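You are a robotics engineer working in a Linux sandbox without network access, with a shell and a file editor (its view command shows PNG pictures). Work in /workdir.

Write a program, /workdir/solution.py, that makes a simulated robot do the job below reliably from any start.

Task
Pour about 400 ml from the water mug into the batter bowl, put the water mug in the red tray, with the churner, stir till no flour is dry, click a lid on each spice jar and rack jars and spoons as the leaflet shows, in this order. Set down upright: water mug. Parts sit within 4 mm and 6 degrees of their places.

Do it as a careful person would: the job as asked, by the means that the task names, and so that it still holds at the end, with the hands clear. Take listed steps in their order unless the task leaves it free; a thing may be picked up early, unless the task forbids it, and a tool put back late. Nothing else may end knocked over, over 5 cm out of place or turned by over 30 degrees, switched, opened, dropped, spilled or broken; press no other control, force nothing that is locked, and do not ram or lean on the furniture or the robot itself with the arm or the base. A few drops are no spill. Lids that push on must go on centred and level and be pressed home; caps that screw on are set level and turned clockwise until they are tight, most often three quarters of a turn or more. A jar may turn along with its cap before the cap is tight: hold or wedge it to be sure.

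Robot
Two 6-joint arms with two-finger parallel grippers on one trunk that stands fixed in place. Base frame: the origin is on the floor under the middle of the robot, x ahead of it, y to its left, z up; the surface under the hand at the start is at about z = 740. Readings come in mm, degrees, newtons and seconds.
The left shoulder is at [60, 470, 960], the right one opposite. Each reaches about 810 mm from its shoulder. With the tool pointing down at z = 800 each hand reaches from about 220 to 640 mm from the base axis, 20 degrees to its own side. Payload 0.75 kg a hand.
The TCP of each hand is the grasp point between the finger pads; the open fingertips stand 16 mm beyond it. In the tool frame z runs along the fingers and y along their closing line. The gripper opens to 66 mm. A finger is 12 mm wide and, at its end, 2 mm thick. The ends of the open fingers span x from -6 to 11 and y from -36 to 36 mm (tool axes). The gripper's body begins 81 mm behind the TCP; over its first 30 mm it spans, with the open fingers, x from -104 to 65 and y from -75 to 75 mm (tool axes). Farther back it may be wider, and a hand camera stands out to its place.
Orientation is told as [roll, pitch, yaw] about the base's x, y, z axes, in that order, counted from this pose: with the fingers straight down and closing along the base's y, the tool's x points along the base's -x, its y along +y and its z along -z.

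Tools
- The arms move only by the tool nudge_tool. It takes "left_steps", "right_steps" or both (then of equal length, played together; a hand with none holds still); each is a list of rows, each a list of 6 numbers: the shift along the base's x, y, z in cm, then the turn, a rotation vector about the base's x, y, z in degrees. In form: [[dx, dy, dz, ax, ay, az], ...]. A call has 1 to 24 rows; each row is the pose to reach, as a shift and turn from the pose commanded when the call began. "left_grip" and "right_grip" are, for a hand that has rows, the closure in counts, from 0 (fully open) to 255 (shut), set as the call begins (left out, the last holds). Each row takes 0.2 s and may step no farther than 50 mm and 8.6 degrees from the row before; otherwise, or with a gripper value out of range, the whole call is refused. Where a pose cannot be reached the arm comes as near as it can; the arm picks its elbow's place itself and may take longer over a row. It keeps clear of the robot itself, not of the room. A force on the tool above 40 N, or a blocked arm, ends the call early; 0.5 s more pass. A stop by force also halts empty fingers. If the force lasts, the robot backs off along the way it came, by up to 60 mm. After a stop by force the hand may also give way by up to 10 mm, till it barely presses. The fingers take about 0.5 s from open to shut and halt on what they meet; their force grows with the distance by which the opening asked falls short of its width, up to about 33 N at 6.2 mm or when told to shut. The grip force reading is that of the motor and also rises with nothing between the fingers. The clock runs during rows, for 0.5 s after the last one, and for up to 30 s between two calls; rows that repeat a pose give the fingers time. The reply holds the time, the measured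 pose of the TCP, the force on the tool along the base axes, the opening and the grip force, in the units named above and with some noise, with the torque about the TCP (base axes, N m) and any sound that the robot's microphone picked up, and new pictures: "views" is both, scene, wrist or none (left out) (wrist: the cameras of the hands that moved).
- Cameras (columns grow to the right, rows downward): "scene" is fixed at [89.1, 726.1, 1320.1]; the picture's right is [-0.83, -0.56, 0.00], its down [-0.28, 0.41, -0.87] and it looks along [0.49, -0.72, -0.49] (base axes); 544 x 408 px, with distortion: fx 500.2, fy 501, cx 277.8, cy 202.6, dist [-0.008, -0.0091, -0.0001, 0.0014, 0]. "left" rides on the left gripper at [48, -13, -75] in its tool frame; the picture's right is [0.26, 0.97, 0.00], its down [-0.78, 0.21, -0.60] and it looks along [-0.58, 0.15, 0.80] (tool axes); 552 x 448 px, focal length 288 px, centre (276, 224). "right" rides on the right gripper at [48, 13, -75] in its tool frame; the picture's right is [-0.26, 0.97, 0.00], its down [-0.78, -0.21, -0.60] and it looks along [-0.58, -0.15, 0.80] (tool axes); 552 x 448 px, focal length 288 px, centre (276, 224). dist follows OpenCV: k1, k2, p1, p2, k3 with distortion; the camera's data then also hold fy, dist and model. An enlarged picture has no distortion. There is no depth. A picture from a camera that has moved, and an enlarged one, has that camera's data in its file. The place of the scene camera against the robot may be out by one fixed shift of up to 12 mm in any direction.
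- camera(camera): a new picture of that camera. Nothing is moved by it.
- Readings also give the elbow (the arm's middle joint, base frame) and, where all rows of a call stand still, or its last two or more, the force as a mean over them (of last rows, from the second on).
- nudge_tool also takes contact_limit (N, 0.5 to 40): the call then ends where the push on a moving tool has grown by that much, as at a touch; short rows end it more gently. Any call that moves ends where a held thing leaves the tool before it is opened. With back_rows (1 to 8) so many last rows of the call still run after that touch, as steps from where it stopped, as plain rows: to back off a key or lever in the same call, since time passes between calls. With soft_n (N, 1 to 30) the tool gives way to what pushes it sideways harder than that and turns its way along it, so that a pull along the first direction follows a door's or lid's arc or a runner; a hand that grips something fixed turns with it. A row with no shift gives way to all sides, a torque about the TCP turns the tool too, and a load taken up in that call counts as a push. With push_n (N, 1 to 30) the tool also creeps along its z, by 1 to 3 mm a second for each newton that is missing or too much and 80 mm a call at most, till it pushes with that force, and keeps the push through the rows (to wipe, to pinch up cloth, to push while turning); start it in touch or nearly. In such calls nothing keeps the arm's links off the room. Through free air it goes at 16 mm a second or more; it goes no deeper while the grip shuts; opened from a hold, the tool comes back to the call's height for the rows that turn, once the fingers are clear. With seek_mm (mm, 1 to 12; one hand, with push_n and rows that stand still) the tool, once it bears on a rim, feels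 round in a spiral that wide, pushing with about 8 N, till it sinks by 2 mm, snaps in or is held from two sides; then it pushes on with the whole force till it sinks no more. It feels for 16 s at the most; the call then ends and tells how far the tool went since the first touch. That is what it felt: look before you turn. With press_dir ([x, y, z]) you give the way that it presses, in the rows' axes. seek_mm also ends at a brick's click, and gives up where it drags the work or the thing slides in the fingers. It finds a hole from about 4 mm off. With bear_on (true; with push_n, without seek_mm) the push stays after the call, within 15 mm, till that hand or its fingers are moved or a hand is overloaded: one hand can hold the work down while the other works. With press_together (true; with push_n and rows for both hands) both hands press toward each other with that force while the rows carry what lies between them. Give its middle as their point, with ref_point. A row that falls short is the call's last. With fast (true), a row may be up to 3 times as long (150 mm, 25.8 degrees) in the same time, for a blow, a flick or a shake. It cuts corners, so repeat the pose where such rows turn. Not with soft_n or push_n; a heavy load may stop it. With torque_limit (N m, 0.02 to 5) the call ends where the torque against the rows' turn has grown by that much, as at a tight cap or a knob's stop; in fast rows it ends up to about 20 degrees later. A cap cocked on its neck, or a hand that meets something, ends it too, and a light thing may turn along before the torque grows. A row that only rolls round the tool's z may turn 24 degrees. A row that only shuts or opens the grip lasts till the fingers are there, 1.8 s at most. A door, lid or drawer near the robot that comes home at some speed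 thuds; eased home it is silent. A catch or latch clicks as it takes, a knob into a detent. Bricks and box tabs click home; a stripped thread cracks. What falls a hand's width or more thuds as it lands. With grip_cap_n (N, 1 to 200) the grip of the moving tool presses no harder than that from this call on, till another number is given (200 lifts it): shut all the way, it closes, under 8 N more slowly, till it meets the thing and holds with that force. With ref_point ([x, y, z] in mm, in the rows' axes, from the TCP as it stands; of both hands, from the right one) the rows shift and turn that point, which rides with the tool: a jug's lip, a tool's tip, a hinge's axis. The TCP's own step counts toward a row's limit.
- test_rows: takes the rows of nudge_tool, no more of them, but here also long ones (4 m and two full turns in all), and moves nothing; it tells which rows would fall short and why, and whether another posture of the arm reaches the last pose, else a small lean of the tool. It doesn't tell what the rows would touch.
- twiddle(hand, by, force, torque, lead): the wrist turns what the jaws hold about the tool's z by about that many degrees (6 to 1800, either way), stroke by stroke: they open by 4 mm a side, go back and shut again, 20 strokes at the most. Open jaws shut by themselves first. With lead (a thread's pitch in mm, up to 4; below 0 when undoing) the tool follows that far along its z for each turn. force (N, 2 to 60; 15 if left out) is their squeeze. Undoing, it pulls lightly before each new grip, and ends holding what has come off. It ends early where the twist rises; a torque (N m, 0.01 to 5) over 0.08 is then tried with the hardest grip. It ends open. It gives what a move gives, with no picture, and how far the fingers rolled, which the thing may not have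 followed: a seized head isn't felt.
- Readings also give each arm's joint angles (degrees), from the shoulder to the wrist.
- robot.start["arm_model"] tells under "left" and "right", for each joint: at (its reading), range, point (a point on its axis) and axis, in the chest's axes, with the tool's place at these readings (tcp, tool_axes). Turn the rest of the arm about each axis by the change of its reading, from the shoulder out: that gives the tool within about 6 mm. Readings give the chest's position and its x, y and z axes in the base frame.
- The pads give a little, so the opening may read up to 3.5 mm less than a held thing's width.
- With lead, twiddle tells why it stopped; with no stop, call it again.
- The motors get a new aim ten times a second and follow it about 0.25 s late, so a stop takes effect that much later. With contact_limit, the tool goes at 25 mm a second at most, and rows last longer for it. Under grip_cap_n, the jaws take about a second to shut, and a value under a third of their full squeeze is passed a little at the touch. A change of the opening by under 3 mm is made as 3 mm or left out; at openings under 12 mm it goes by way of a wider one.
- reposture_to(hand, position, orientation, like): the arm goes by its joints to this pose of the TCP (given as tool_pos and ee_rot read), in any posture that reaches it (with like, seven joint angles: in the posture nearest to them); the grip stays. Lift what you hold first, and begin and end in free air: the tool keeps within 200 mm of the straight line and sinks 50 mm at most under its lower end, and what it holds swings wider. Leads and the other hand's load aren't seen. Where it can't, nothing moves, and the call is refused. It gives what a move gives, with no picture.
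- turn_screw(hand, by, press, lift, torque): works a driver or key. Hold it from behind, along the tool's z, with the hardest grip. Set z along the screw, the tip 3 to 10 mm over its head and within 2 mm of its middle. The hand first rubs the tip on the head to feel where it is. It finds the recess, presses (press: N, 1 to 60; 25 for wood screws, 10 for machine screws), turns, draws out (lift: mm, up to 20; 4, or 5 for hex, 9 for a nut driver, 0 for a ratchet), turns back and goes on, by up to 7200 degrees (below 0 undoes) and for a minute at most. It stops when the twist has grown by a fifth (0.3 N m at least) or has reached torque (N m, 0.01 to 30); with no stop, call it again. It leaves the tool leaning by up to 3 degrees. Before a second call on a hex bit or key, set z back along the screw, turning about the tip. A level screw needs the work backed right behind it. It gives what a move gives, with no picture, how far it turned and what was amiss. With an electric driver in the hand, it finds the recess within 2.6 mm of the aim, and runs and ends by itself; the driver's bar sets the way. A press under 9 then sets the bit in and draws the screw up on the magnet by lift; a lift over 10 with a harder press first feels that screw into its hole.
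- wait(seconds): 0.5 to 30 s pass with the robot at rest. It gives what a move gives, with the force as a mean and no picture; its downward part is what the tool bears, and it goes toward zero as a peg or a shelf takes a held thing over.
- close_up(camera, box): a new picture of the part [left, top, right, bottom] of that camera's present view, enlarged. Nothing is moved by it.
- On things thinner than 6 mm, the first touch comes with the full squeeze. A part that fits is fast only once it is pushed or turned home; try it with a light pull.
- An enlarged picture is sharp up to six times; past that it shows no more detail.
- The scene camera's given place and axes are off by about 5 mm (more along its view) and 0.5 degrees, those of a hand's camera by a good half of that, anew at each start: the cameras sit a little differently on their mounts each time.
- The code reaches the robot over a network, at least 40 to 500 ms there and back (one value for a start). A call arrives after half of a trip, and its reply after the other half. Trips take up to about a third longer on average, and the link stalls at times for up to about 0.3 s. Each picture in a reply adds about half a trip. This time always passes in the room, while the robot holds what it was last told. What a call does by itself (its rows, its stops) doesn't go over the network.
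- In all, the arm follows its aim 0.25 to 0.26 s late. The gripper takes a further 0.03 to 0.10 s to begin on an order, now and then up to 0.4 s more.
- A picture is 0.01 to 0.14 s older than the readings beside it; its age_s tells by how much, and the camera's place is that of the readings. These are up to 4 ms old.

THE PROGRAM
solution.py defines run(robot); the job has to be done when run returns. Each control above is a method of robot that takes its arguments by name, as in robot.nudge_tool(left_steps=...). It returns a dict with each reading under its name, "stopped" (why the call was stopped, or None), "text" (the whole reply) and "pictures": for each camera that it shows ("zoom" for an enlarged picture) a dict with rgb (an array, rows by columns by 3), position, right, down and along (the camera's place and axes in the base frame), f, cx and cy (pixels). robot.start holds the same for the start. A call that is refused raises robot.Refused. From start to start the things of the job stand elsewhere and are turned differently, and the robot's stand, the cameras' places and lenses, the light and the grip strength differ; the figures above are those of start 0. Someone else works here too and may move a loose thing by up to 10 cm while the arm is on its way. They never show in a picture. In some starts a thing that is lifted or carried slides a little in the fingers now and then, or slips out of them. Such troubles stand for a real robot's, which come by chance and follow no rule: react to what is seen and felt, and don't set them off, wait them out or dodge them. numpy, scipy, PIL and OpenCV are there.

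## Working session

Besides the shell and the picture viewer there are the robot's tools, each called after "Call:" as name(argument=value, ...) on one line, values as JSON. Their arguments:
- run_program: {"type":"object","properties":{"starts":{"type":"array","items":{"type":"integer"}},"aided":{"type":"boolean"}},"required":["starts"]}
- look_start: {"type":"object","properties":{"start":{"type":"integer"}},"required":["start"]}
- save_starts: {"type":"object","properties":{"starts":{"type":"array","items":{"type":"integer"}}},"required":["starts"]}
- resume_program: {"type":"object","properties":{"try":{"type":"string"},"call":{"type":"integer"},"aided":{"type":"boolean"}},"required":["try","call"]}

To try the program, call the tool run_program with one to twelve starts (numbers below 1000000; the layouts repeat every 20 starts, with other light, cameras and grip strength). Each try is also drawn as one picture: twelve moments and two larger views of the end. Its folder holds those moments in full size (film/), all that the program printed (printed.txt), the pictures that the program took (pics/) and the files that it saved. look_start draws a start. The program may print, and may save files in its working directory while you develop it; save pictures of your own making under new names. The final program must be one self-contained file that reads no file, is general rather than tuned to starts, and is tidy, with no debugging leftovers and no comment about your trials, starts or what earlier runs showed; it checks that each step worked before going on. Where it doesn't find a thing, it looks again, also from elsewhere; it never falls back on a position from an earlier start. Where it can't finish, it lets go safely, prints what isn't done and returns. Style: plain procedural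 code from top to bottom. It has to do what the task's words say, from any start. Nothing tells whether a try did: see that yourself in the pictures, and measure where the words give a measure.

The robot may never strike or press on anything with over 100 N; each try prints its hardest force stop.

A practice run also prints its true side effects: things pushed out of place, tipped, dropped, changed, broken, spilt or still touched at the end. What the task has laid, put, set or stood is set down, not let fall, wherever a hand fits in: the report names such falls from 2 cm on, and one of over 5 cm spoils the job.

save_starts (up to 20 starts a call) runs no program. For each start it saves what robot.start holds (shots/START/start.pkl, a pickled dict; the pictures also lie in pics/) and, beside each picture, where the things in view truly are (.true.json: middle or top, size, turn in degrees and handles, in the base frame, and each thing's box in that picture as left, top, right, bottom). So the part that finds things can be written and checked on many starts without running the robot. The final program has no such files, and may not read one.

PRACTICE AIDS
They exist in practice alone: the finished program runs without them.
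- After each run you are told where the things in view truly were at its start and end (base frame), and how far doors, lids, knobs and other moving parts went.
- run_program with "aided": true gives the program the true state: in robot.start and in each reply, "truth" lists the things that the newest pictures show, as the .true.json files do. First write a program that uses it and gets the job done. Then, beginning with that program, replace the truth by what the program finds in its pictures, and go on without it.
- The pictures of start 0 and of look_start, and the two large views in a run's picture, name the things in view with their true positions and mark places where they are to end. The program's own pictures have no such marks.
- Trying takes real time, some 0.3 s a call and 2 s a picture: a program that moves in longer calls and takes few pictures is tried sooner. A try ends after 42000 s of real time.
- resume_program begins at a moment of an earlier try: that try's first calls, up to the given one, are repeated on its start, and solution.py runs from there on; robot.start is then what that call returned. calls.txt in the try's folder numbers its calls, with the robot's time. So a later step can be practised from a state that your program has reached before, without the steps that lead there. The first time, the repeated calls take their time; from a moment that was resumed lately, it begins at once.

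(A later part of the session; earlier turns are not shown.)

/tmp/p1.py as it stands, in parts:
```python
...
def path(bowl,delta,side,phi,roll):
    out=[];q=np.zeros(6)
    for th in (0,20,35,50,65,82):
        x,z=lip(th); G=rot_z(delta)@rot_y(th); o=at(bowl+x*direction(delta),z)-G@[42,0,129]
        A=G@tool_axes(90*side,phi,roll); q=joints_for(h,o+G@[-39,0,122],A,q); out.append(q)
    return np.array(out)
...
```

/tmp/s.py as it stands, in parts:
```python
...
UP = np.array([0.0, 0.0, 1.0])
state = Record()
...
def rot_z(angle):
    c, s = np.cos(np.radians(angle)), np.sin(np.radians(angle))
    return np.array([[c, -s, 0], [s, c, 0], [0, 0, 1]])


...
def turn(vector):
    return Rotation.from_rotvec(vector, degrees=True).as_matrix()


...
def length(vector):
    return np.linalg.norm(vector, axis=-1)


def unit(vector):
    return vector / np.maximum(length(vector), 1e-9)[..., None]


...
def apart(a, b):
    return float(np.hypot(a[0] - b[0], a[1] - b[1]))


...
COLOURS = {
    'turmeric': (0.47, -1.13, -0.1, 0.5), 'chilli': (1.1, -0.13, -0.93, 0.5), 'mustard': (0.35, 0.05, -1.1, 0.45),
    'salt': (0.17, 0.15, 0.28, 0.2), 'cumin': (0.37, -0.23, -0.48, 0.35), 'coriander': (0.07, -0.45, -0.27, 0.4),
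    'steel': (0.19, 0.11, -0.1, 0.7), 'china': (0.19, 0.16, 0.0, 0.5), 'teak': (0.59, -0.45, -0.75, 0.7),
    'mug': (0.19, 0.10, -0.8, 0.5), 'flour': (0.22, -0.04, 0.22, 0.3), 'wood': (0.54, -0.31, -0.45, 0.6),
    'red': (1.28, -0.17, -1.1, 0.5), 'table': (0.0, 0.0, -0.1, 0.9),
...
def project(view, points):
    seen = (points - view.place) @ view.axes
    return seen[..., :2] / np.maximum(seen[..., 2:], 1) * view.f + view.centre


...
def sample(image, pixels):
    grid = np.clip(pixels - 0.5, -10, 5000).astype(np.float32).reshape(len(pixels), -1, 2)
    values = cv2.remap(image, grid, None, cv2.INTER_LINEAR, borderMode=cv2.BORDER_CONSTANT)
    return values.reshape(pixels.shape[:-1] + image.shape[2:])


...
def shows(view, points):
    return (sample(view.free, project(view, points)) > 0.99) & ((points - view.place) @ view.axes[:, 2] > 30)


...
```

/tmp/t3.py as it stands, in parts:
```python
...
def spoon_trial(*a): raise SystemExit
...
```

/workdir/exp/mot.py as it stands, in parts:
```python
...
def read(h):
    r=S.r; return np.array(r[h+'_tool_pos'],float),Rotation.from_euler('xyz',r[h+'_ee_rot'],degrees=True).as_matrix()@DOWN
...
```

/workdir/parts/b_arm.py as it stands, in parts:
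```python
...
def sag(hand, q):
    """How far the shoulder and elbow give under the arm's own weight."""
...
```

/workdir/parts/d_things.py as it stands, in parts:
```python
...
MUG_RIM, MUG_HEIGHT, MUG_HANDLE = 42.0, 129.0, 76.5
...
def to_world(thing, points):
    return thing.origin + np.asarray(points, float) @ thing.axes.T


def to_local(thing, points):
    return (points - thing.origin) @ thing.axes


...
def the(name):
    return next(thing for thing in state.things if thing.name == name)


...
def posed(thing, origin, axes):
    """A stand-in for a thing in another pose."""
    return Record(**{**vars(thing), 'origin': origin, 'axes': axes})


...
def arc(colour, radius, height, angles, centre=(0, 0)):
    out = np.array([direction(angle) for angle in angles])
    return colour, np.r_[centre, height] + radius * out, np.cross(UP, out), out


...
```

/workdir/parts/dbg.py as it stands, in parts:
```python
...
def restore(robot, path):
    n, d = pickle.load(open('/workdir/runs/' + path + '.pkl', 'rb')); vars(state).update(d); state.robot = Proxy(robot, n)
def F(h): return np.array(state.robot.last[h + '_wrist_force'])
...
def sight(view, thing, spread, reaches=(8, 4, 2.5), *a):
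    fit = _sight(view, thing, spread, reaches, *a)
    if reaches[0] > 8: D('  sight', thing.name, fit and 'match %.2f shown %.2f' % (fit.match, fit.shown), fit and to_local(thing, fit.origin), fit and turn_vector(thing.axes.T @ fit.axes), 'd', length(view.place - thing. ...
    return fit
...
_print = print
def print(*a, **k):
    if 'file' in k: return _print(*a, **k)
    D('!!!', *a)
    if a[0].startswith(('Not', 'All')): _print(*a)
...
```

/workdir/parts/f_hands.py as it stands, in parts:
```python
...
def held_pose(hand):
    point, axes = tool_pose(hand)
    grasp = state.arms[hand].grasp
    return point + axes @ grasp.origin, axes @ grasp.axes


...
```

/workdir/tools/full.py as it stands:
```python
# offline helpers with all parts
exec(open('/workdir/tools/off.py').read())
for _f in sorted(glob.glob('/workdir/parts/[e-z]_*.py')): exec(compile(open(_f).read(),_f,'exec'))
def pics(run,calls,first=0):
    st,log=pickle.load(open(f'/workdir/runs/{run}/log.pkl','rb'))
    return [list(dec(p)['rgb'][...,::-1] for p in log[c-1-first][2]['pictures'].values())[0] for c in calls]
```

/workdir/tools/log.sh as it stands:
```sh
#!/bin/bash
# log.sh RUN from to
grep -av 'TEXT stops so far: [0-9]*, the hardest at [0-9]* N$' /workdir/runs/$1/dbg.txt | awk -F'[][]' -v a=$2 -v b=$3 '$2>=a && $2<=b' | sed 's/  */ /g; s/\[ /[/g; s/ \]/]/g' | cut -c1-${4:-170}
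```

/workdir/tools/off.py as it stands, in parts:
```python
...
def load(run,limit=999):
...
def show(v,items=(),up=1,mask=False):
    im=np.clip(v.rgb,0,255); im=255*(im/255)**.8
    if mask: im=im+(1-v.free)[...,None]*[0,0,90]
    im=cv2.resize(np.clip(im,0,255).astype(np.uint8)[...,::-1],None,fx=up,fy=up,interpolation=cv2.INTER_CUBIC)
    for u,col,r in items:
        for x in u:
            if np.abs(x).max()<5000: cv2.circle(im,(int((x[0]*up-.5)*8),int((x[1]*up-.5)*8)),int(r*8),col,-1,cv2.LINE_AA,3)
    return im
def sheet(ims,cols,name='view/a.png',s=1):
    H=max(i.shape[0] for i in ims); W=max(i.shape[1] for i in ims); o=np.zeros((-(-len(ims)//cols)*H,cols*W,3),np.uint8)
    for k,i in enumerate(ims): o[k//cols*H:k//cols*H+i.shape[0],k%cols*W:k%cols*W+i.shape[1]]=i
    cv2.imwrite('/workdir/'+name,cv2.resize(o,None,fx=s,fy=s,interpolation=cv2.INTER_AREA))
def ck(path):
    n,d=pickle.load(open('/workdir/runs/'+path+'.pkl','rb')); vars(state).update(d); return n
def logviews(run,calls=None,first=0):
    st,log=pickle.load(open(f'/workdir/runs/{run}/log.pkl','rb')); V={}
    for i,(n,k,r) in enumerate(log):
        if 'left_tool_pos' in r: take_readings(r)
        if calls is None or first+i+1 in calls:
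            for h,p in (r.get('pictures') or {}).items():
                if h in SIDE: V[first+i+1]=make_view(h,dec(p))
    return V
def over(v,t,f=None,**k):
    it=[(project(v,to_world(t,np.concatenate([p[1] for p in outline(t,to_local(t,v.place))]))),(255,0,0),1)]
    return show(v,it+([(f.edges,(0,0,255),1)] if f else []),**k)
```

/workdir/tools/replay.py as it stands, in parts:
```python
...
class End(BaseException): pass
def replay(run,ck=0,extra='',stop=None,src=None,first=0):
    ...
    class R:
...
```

```bash
cd /workdir; cat > /tmp/t4.py <<'E'
exec(open('/workdir/tools/full.py').read())
A=pickle.load(open('/tmp/mugdata1.pkl','rb'))+pickle.load(open('/tmp/mugdata4.pkl','rb'))
def swing_of(view, mug, hold):
    rim = arc(None, MUG_RIM, MUG_HEIGHT, np.arange(0, 360, 3))[1]
    pivot = hold.point
    smooth = cv2.GaussianBlur(np.log(view.rgb + 20), (0, 0), 1.5)
    edges = np.minimum(np.hypot(*[length(slope) for slope in np.gradient(smooth, axis=(0, 1))]), 0.08)/0.08
    changes = np.array(list(product(np.arange(-4, 16, 0.4), np.arange(-6, 4, 0.5))))
    spins = turn(changes[:, :1] * hold.lip[:, 1])
    points = to_world(mug, pivot + (rim-pivot) @ spins.transpose(0, 2, 1) + changes[:, 1, None, None] * UP)
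    near = (rim @ hold.lip[:,1])*hold.side<0
    shown = shows(view, points)&near
    clarity = (sample(edges, project(view, points)) * shown).sum(1) / (shown.sum(1) + 2)
    n=(clarity-.002*changes[:,1]**2).argmax(); c=clarity.reshape(50,20)
    return changes[n],clarity[n],changes[c[:,12].argmax()*20+12,0],c[:,12].max(),points[n][shown[n]]
ims=[]
for r,d in A:
    d=pickle.loads(d); state.arms=d['arms']; arm=state.arms['left']; out=[]
    for v in d['views']:
        arm.q=v.q; v.free=v.past_fingers; m=posed(arm.load,*held_pose('left')); ch,c,one,c1,P=swing_of(v,m,arm.pick.hold); out+=[ch,'%.2f'%c,'|',round(one,1),'%.2f'%c1,'||']
    hold=arm.pick.hold; est=(m.axes[:,2]@rot_z(arm.pick.yaw)@hold.lip)[:2]*57.3
    T=d['T']; true=to_local(m,np.array(T['handles'][0]))-[MUG_HANDLE,0,75]
    print(r[-1],d['n'],hold.side,*out,T['tilt'],np.round(est,1))
    ims.append(show(v,[(project(v,P),(0,0,255),1.5)]))
sheet(ims[8:17]+ims[20:23],4,s=.85)
E
python3 /tmp/t4.py
```

```text
1 76 -1 [ 4.8 -0.5] 0.81 | 5.6 0.79 || [10.8 -1.5] 0.86 | 12.8 0.77 || 5 [ 0.5 -1.4]
1 91 -1 [ 5.6 -1. ] 0.83 | 7.2 0.77 || [ 7.2 -1.5] 0.83 | 8.4 0.76 || 3 [ 0.5 -1.1]
1 107 -1 [ 9.6 -1.5] 0.90 | 12.0 0.80 || [ 9.6 -3.5] 0.91 | 12.4 0.74 || 3 [ 0.5 -1.2]
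1 123 -1 [ 6.4 -2.5] 0.88 | 10.4 0.74 || [12.8 -4.5] 0.77 | 12.0 0.54 || 5 [ 0.1 -1. ]
1 140 -1 [ 6. -2.] 0.81 | 8.8 0.72 || [10. -4.] 0.83 | 2.8 0.65 || 6 [ 0.1 -0.7]
1 162 -1 [0.4 2. ] 0.79 | -1.2 0.66 || [7.6 2.5] 0.83 | 5.6 0.69 || 5 [-0.3 -2.2]
2 76 -1 [-1.2 -0.5] 0.88 | -0.8 0.83 || [ 6.4 -1. ] 0.70 | 7.6 0.68 || 3 [ 0.4 -1.6]
2 91 1 [ 2.  -0.5] 0.84 | 1.2 0.81 || [ 7.6 -6. ] 0.90 | 15.6 0.34 || 8 [0.2 1.3]
3 76 1 [ 1.6 -3. ] 0.84 | 5.6 0.73 || [ 7.6 -2. ] 0.85 | 10.4 0.69 || 3 [0.3 1.2]
3 91 1 [ 0.8 -2.5] 0.87 | 5.6 0.74 || [ 5.6 -5. ] 0.92 | 12.4 0.54 || 5 [0.3 1.3]
3 106 1 [ 2.8 -6. ] 0.87 | 12.4 0.57 || [12.  1.] 0.31 | 11.2 0.30 || 8 [0.2 1.2]
3 121 1 [ 3.2 -6. ] 0.85 | 12.0 0.55 || [-4.   3.5] 0.39 | -4.0 0.28 || 8 [0.1 1. ]
3 137 1 [ 2.8 -3.5] 0.92 | 8.0 0.64 || [1.2 2.5] 0.59 | -2.8 0.55 || 11 [0.5 1.1]
3 153 1 [ 3.2 -2. ] 0.85 | 5.6 0.57 || [ 7.2 -4. ] 0.87 | 11.6 0.57 || 4 [0.6 1.3]
3 168 1 [15.2  1. ] 0.68 | 14.0 0.66 || [14.4 -2.5] 0.69 | 15.6 0.53 || 3 [0.1 1. ]
3 184 1 [15.6 -5. ] 0.64 | 11.2 0.36 || [-1.6  3.5] 0.59 | -4.0 0.35 || 8 [0.3 1.4]
3 199 -1 [-4.   0.5] 0.79 | -4.0 0.72 || [2.4 1. ] 0.82 | -2.4 0.77 || 2 [ 0.2 -1. ]
4 76 1 [ 1.6 -4. ] 0.87 | 8.4 0.61 || [ 5.2 -6. ] 0.88 | 12.8 0.58 || 3 [0.3 1.2]
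4 91 -1 [ 4.  -2.5] 0.78 | 6.4 0.64 || [ 7.2 -2.5] 0.82 | 10.4 0.68 || 3 [ 0.4 -1.3]
4 106 -1 [10. -2.] 0.86 | 11.2 0.73 || [10.4 -4. ] 0.83 | 14.4 0.64 || 3 [ 0.4 -1.1]
4 121 1 [15.6 -2. ] 0.54 | 15.6 0.38 || [15.6 -4.5] 0.59 | 7.2 0.32 || 2 [0.3 0.8]
4 136 1 [ 3.6 -4.5] 0.85 | 10.4 0.60 || [-4.   1.5] 0.51 | 13.6 0.44 || 12 [0.3 1.2]
4 152 1 [ 5.6 -3.5] 0.91 | 9.6 0.65 || [ 7.2 -5. ] 0.88 | 12.8 0.57 || 3 [0.2 1. ]
4 168 -1 [14.4 -5. ] 0.69 | 4.0 0.45 || [15.6 -5.5] 0.71 | 6.0 0.49 || 2 [ 0.3 -1.3]
4 187 -1 [9.2 1. ] 0.65 | 8.4 0.64 || [11.2  2. ] 0.61 | 9.2 0.59 || 3 [ 0.7 -1. ]
7 76 -1 [-1.6 -2. ] 0.92 | 0.4 0.78 || [ 0.4 -2.5] 0.83 | 7.6 0.76 || 3 [ 0.2 -1.6]
7 91 -1 [ 4.8 -1. ] 0.82 | 6.0 0.80 || [ 7.2 -1.5] 0.83 | 9.2 0.78 || 3 [ 0.6 -1.3]
7 107 -1 [ 8.8 -1. ] 0.79 | 12.4 0.79 || [14.4 -0.5] 0.80 | 15.2 0.80 || 3 [ 0.7 -1.1]
7 122 -1 [10. -3.] 0.73 | 13.2 0.69 || [12.  -2.5] 0.75 | 15.6 0.66 || 2 [ 0.3 -0.8]
7 139 -1 [ 8. -2.] 0.81 | 10.4 0.72 || [13.6 -2.5] 0.81 | 4.4 0.68 || 4 [ 0.4 -0.7]
7 155 -1 [10.  2.] 0.88 | 9.2 0.81 || [ 8.4 -2. ] 0.87 | 10.8 0.78 || 2 [ 0.3 -0.6]
7 170 -1 [14.8 -2.5] 0.75 | 15.6 0.59 || [15.6 -6. ] 0.72 | 2.0 0.51 || 5 [ 0.2 -0.8]
7 187 -1 [14. -5.] 0.77 | 7.6 0.53 || [15.6 -5.5] 0.78 | -0.4 0.53 || 3 [ 0.3 -1.1]
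7 202 -1 [-2.4  0. ] 0.90 | -2.4 0.90 || [-1.2 -0.5] 0.93 | -0.4 0.88 || 3 [ 0.3 -1. ]
8 72 -1 [ 5.6 -1.5] 0.78 | 7.6 0.65 || [13.6 -5. ] 0.86 | -2.0 0.52 || 8 [ 0.1 -1.3]
8 89 -1 [-1.6 -3.5] 0.86 | 7.2 0.58 || [ 8. -3.] 0.86 | 11.2 0.69 || 3 [ 0.1 -1.4]
8 107 -1 [ 6.4 -5. ] 0.86 | 15.2 0.60 || [12.4 -6. ] 0.80 | 12.8 0.55 || 4 [ 0.1 -1.3]
8 122 -1 [10.  -1.5] 0.85 | 12.4 0.76 || [11.6 -2.5] 0.83 | 14.4 0.67 || 3 [ 0.2 -1. ]
8 138 -1 [ 6.4 -2. ] 0.73 | 9.2 0.65 || [ 2.4 -1.5] 0.68 | 3.6 0.66 || 12 [ 0.2 -1.1]
8 154 -1 [8.8 1.5] 0.80 | 0.4 0.71 || [8.4 0. ] 0.76 | 8.4 0.76 || 11 [ 0.2 -0.8]
```

View /workdir/view/a.png

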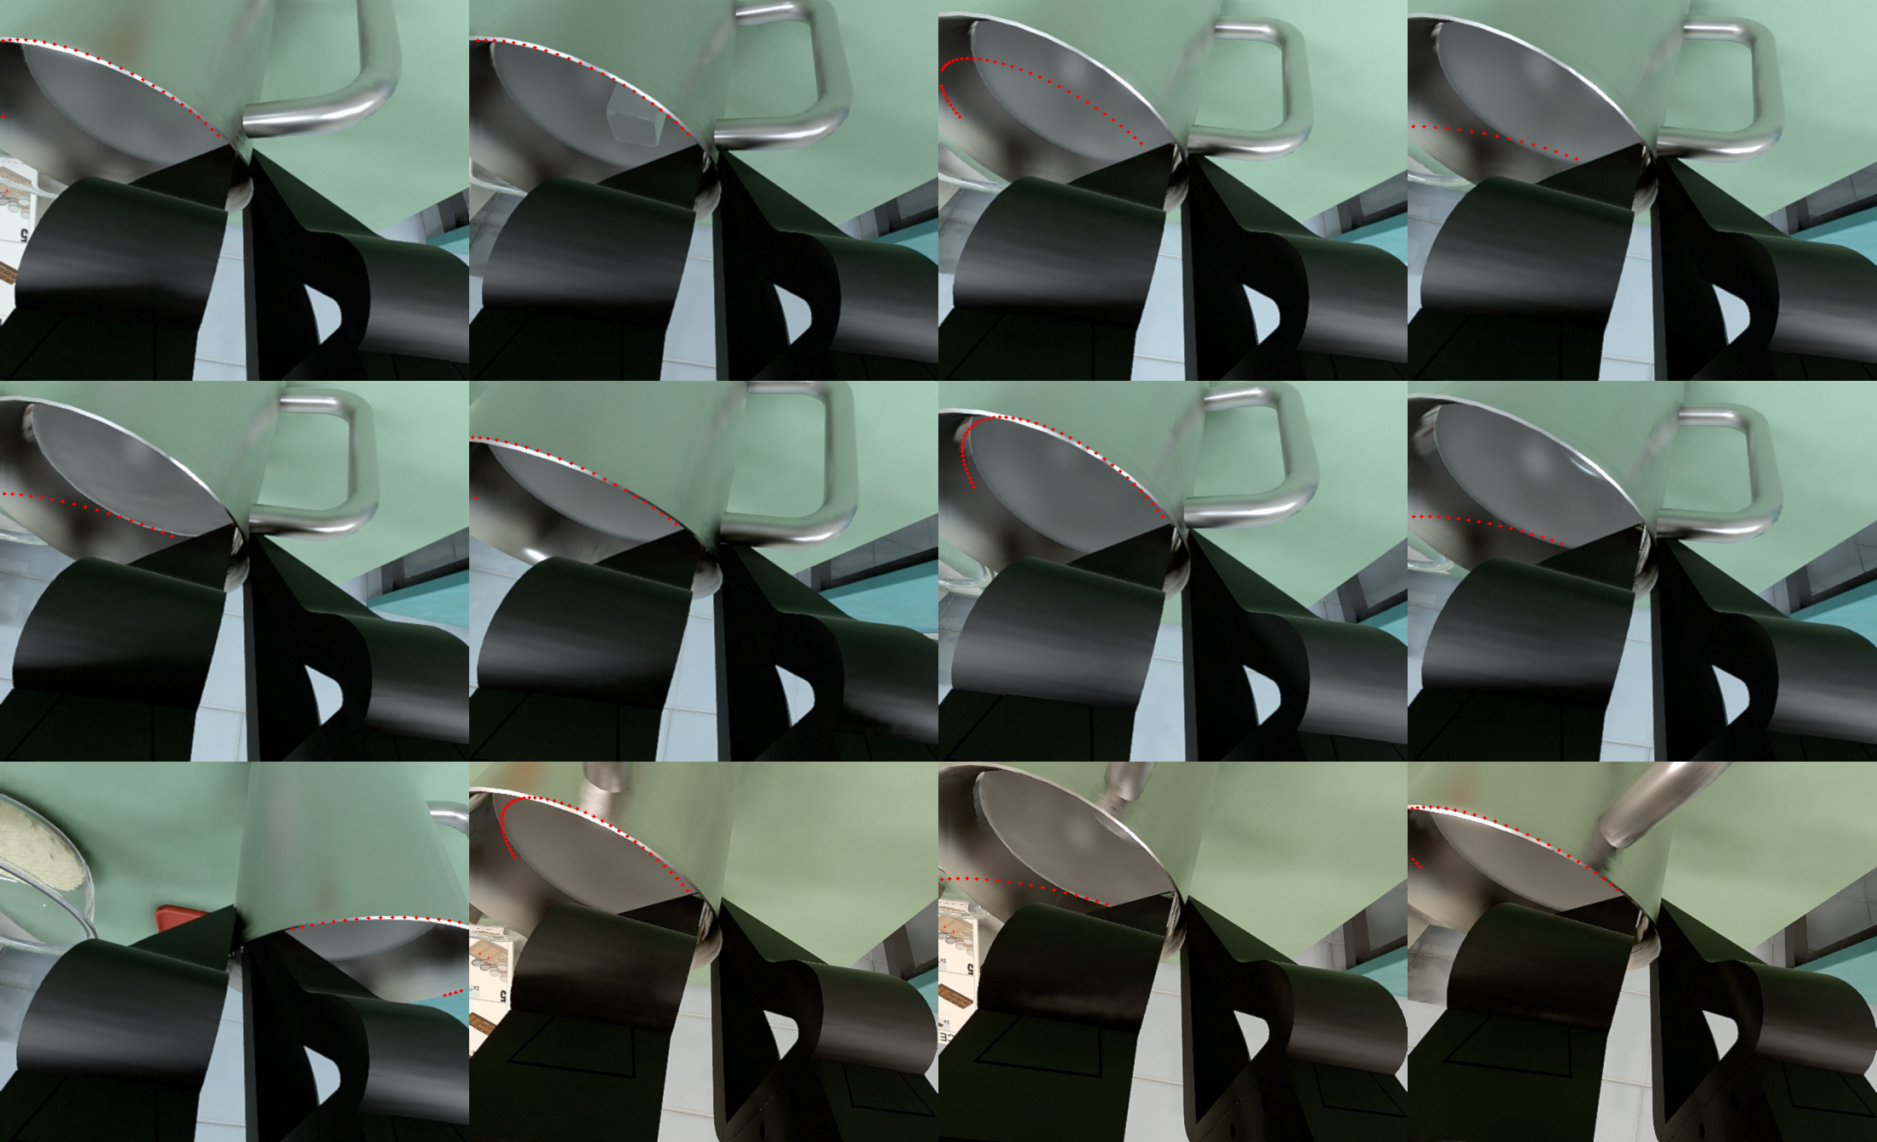

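```bash
cd /workdir; tools/log.sh 019_start7 300 349 160 | grep -v seen; grep -ah 'lower' runs/019_start3/dbg.txt | sed 's/  */ /g; s/\[ /[/g' | cut -c1-110; python3 - <<'E'
exec(open('/workdir/tools/full.py').read())
ims=[]
for s,c in ((8,58),(2,58),(3,58)):
    ck('019_start%d/ck_55'%s); v=logviews('019_start%d'%s,[c])[c]; m=the('mug'); f=sight(v,m,(8,8,1,0,0,5),(20,10,5,3)); print(f.match)
    u=project(v,m.origin+110*UP).astype(int); im=over(v,posed(m,f.origin,f.axes),f,up=3); ims.append(im[max(0,u[1]*3-280):u[1]*3+280,max(0,u[0]*3-280):u[0]*3+280])
sheet(ims,3)
E
```

```text
[300] gap 21.8 off [2.6 0. 0.7] [2.4 0.8 2.9]
[302] PUT spoon 1 r tilt10 sw-13 c0.0 r591
[308] lower 9 2 [0.3 -0.7 14.4 0.1 0.2] -> [6. 3.4 9.6 -1. -0.2] [10.6 -1.1 -1.5]
[314] sight spoon 1 match 1.00 shown 0.98 [1.2 0.8 -0.8] [0. -0. 2.8] d 199.4
[314] SPOON fast 2 r tilt10 sw-13 c0.0 r591 z 9.6 gap 21.6 yaw [-17.0, -15.0, -15.0, -15.0, -14.0] tilt [2, 2, 2] move [6.1 4.] [1.1 0.6 -1.8 0.9 -1.5 2.7]
[314] ===== spoon sim 534.1 cpu 48.0
[314] GRIP spoon 1 r tilt20 sw-10 c0.0 r598
[317] sight spoon 1 match 1.00 shown 1.00 [-0.5 -0.3 -0.8] [0. -0. -0.] d 191.9
[320] sight spoon 1 match 0.97 shown 0.77 [0.9 0.3 -1.7] [0. -0. 0.3] d 133.8
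[322] gap 22.2 off [1.5 0. 0.7] [-7.1 0. 2.]
[324] PUT spoon 1 r tilt20 sw-10 c0.0 r597
[330] lower 9 1 [-0.9 -0.2 12.1 0.2 0.] -> [-0.8 -1.4 0.2 0.4 0.1] [-1.6 0.2 2.]
[338] sight spoon 1 match 1.00 shown 1.00 [1.6 -0.1 -0.8] [-0. -0. 0.1] d 190.6
[338] SPOON steps 1 r tilt20 sw-10 c0.0 r597 z 0.2 gap 22.2 yaw [-14.0, -13.0, -14.0, -14.0, -14.0] tilt [1, 1, 1] move [0.2 -1.] [1.6 0.4 -1.4 1.5 -1.7 1.2]
[338] ===== spoon sim 567.9 cpu 48.5
[338] GRIP spoon 1 r tilt20 sw-10 c0.0 r597
[341] sight spoon 1 match 1.00 shown 1.00 [0.6 -0.2 -0.6] [-0. -0. -0.] d 191.3
[344] sight spoon 1 match 0.97 shown 0.77 [0.4 0.2 -1.5] [0. -0. -0.1] d 134.4
[349] !!! While trying to spoon: the spoon 1 is not where it was.
[349] ===== spoon sim 584.8 cpu 48.8
[223] lower 9 -2 [0.7 -0.4 14.4 -0.2 0.3] -> [0.2 0.5 -1. 0.2 -0.2] [5.9 1.2 5.2]
[246] lower 9 -2 [-0.2 0.8 14.7 0.1 -0.1] -> [0.4 0. -1.1 -0.1 0.1] [4.4 0.4 5. ]
[272] lower 9 -2 [0.2 0.1 14.5 -0.1 0.1] -> [0.3 -0.2 -0.2 -0.1 0.1] [-9.4 -2.2 4.8]
[294] lower 9 2 [-0.3 -0.1 13.9 0.2 -0. ] -> [-0.7 1.4 3.3 0.3 -0.1] [-0.9 0.1 2.1]
[314] lower 9 1 [-0.9 0.4 13.7 0.1 0.2] -> [0.2 -0.4 0.9 0.2 0. ] [0.5 -0.2 1.9]
[340] lower 9 -5 [-0.4 0. 13.2 0.3 0.1] -> [0.2 2.6 -1.7 0. -0.2] [-10.9 -2.1 6.7]
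[365] lower 9 -2 [0.6 0. 13.1 0.2 0.2] -> [-0.9 1.3 -0.6 0.1 -0.3] [-5. -1. 1.9]
[386] lower 9 -2 [0.2 -0.2 12.6 -0.1 0.2] -> [-0.6 0.7 -0.4 -0. -0. ] [-11.2 -2.5 3.7]
[418] lower 9 -2 [-0.2 0.1 15.4 -0.1 -0.1] -> [-0. 0.6 -0.2 0. -0.1] [-6. -1.9 2.9]
[441] lower 9 2 [-0.2 -0.7 15.3 -0.1 0.1] -> [0.6 -0.8 2.2 -0.2 0.2] [-5.4 -1.5 1.7]
[470] lower 9 1 [-0.1 -0.8 13.3 -0.2 0.2] -> [-1. 1.3 3.2 0.1 -0.2] [2.9 0.6 1.7]
[495] lower 9 -5 [-0.2 0.5 14.4 0. -0.1] -> [0.5 0.9 -0.4 0.2 -0.1] [-9.3 -2.8 7.4]
0.5306122448979592
0.9130434782608695
0.8771929824561403
```

View /workdir/view/a.png

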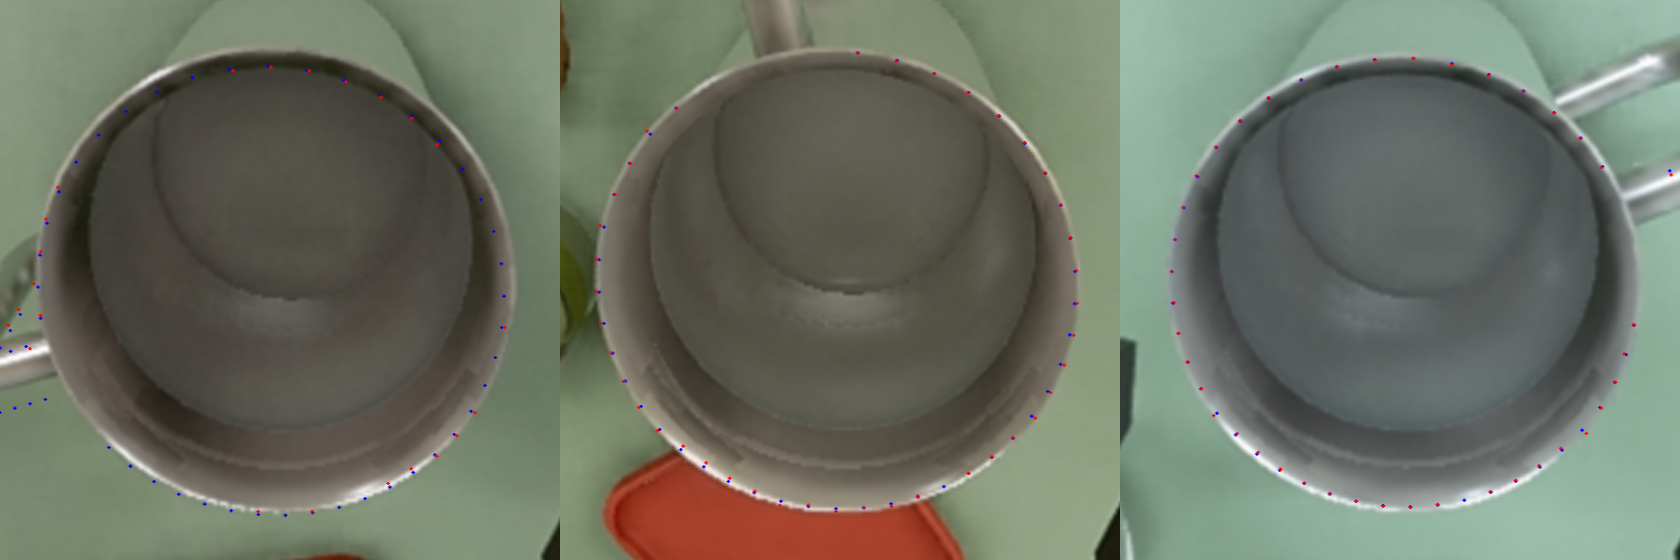

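```bash
cd /workdir; cat > /tmp/r1.py <<'E'
exec(open('/workdir/tools/replay.py').read())
import glob
cks=sorted(int(f.split('_')[-1][:-4]) for f in glob.glob('/workdir/runs/019_start7/ck_*')); print(cks)
src='''
_f=follow
def follow(hand,path,in_touch=False):
    arm=state.arms[hand]; q0=arm.q; _f(hand,path,in_touch)
    _print(state.robot.n,'T' if in_touch else ' ','want',np.round(path[-1]-q0,2).tolist(),'miss',np.round(arm.q-path[-1],2).tolist(),'aim-q',np.round(arm.aim_q-arm.q+sag(hand,arm.q),1).tolist(),F(hand))
def main(robot):
    restore(robot,'019_start7/ck_%d'); spoon_trial(the('spoon 1'),%s)
'''
G=replay('019_start7',292,src%(292,"'fast',2"),stop=308); print(G['state'].arms['right'].q,G['state'].arms['right'].lag)
try: G=replay('019_start7',338,src%(338,"'steps',-5"),stop=349)
except Exception as e: print(e)
st,log=pickle.load(open('/workdir/runs/019_start7/log.pkl','rb'))
for i in range(343,350):
    r=log[i][2]; print(i+1,r['right_finger_gap'],r['right_tool_pos'],[(t['centre'],t['yaw'],t['tilt']) for t in r.get('truth',[]) if 'spoon' in t['name'] and t['centre'][0]>600])
E
python3 /tmp/r1.py | sed 's/, / /g' | cut -c1-190; cat > /tmp/t5.py <<'E'
exec(open('/workdir/tools/full.py').read())
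COLOURS['rim']=(0.19,0.11,-0.3,1.3); COLOURS['rim2']=(0.22,0.12,-0.3,1.0)
_o=outline; R={}
for s in (1,2,3,4,7,8):
    ck('019_start%d/ck_55'%s); V=logviews('019_start%d'%s,range(1,72)); m=the('mug')
    for col,rad in (('mug',42),('steel',42.3),('rim',42.3),('rim2',42.3)):
        def outline(t,e):
            p=_o(t,e)
            if t.kind=='mug': p[0]=arc(col,rad,MUG_HEIGHT,np.arange(20,341,8))
            return p
        for c,v in V.items():
            if v.f<300 and v.hand=='left' and unit(v.place-m.origin-120*UP)[2]>.6:
                f=sight(v,m,(8,8,1,0,0,5),(20,10,5,3))
                if f and f.shown>.5: R.setdefault(col,[]).append((f.match,apart(f.origin,m.origin),f.origin[2]-740))
for k,v in R.items(): v=np.array(v); print(k,len(v),'match',np.percentile(v[:,0],[0,10,50]),'off',np.percentile(v[:,1],[50,90,100]),'z',v[:,2].mean())
E
python3 /tmp/t5.py
```

```text
[2 55 205 238 266 292 314 338 349 382 407 432 455 481]
294   want [0.33 0.36 -0.55 -0.03 0.46 0.91] miss [-0.13 0.13 0.19 0.05 0.12 -0.26] aim-q [0.3 0.9 -0.7 -0.1 0.1 0.5] [-9.6  0.7  0.3]
296   want [-0.67 6.37 -13.51 0.26 6.65 -0.95] miss [-0.1 -0.07 0.14 0.11 -0.01 -0.01] aim-q [0.0 1.0 -0.8 0.0 0.1 -0.1] [-11.4   1.1  -0.6]
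297   want [-0.15 6.0 -1.73 -0.17 -4.33 -0.01] miss [0.02 -0.31 0.71 -0.05 -0.27 -0.15] aim-q [-0.0 1.3 -1.5 -0.1 0.2 0.0] [-10.7   0.7   1.4]
299   want [-0.19 4.97 -3.23 0.04 -1.83 0.09] miss [0.09 0.19 -0.56 -0.03 0.51 -0.08] aim-q [-0.1 1.0 -0.5 -0.1 -0.5 0.0] [-10.6   0.4   2.3]
301   want [0.01 -3.08 -0.82 0.1 3.9 -0.22] miss [-0.04 -0.15 -0.02 -0.0 0.03 0.19] aim-q [-0.1 -0.7 -0.8 0.1 0.1 -0.3] [ 4.9 -0.3 -3.3]
303   want [-0.09 1.87 0.82 -0.09 -2.52 -0.16] miss [0.13 -0.36 0.67 0.06 -0.45 0.25] aim-q [-0.2 1.5 -1.0 -0.2 0.2 -0.4] [-6.7  0.7  1.2]
304   want [-0.13 0.36 -0.67 -0.06 0.45 -0.25] miss [0.1 0.14 -0.14 0.02 0.15 0.22] aim-q [-0.3 1.1 -0.9 -0.1 0.0 -0.4] [-11.7   1.3   0.3]
305   want [-0.1 -0.14 0.14 -0.02 -0.15 -0.22] miss [0.01 0.15 -0.39 -0.22 0.37 0.07] aim-q [-0.2 -0.9 -0.3 0.1 -0.4 -0.4] [ 2.6  0.  -3.5]
306 T want [-0.01 0.31 0.47 0.21 -0.91 -0.03] miss [0.0 0.88 -0.95 -0.01 0.29 -0.01] aim-q [-0.2 0.3 0.5 0.1 -0.6 -0.3] [-8.4  1.1  1.3]
307 T want [-0.0 -0.55 0.99 0.0 -0.67 0.03] miss [-0.12 0.51 -1.69 0.13 0.67 -0.26] aim-q [-0.1 -1.3 1.2 -0.1 -1.0 -0.1] [10.2 -0.3 -3.4]
308 T want [0.12 -0.17 1.72 -0.14 -1.03 0.28] miss [0.18 0.09 -1.62 -0.01 0.5 0.06] aim-q [0.0 -0.9 1.2 -0.1 -0.8 0.1] [10.6 -1.1 -1.5]
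[-3.3 59.4 47.2 -1.1 62.7 17.4] [[-0.2 -0.8 -0.8 -0.2 -0.3 -0.4]
 [ 0.2  1.1 -0.4  0.1  0.   0.2]]
340   want [-0.27 0.04 0.1 0.56 -0.03 -1.33] miss [-0.2 -0.12 0.02 -0.19 0.02 0.16] aim-q [-0.1 -0.8 0.0 0.4 -0.0 -0.5] [ 9.4  0.1 -2.7]
342   want [-0.51 4.37 -10.09 1.14 5.69 -1.93] miss [-0.19 0.22 -0.2 0.47 -0.13 -0.62] aim-q [0.0 0.9 -0.8 -0.2 0.2 0.2] [-9.6  0.6  0.6]
343   want [-0.23 7.49 -4.6 -0.57 -2.81 0.51] miss [0.09 -0.2 0.42 -0.04 -0.23 0.2] aim-q [-0.1 1.2 -1.3 0.0 0.1 -0.2] [-8.9  0.5  1.4]
345   want [-0.35 5.82 -4.88 0.04 -0.88 -0.36] miss [0.25 0.31 -0.46 -0.1 0.14 0.39] aim-q [-0.3 0.8 -0.6 0.1 -0.2 -0.6] [-9.1  0.6  2.1]
346   want [-0.25 -0.31 0.46 0.1 -0.14 -0.39] miss [0.08 -0.01 -0.12 -0.06 0.08 -0.21] aim-q [-0.3 -1.0 0.2 0.2 -0.2 -0.3] [11.4  0.3 -3.9]
349   want [0.81 -13.14 9.1 0.06 4.08 0.66] miss [0.07 -0.54 0.87 -0.23 -0.23 0.04] aim-q [-0.1 -0.5 -0.7 0.2 0.3 -0.2] [ 9.1  0.3 -3. ]
the spoon 1 is not where it was
344 38.3 [657.7 -505.5 799.6] [([658.0 -504.0 758.0] -14.0 1)]
345 38.3 [670.9 -507.0 766.9] [([658.0 -504.0 758.0] -14.0 1)]
346 38.3 [670.2 -508.5 768.4] [([658.0 -504.0 758.0] -14.0 1)]
347 2.9 [669.4 -510.5 768.7] [([646.0 -499.0 769.0] -37.0 92)]
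348 37.8 [669.0 -510.6 768.7] [([647.0 -510.0 757.0] 19.0 6)]
349 37.8 [639.0 -501.3 848.6] [([645.0 -511.0 758.0] 19.0 1)]
350 37.8 [639.9 -501.1 892.0] [([645.0 -511.0 758.0] 19.0 1)]
mug 35 match [0.53 0.74 0.81] off [1.09 1.88 2.36] z -0.03165219593897096
steel 35 match [0.78 0.79 0.89] off [0.85 1.5  1.64] z 0.4396216160322443
rim 34 match [0.79 0.82 0.89] off [0.85 1.45 1.6 ] z 0.3321562566553867
rim2 34 match [0.75 0.79 0.88] off [0.85 1.46 1.65] z 0.2834584828407889
```

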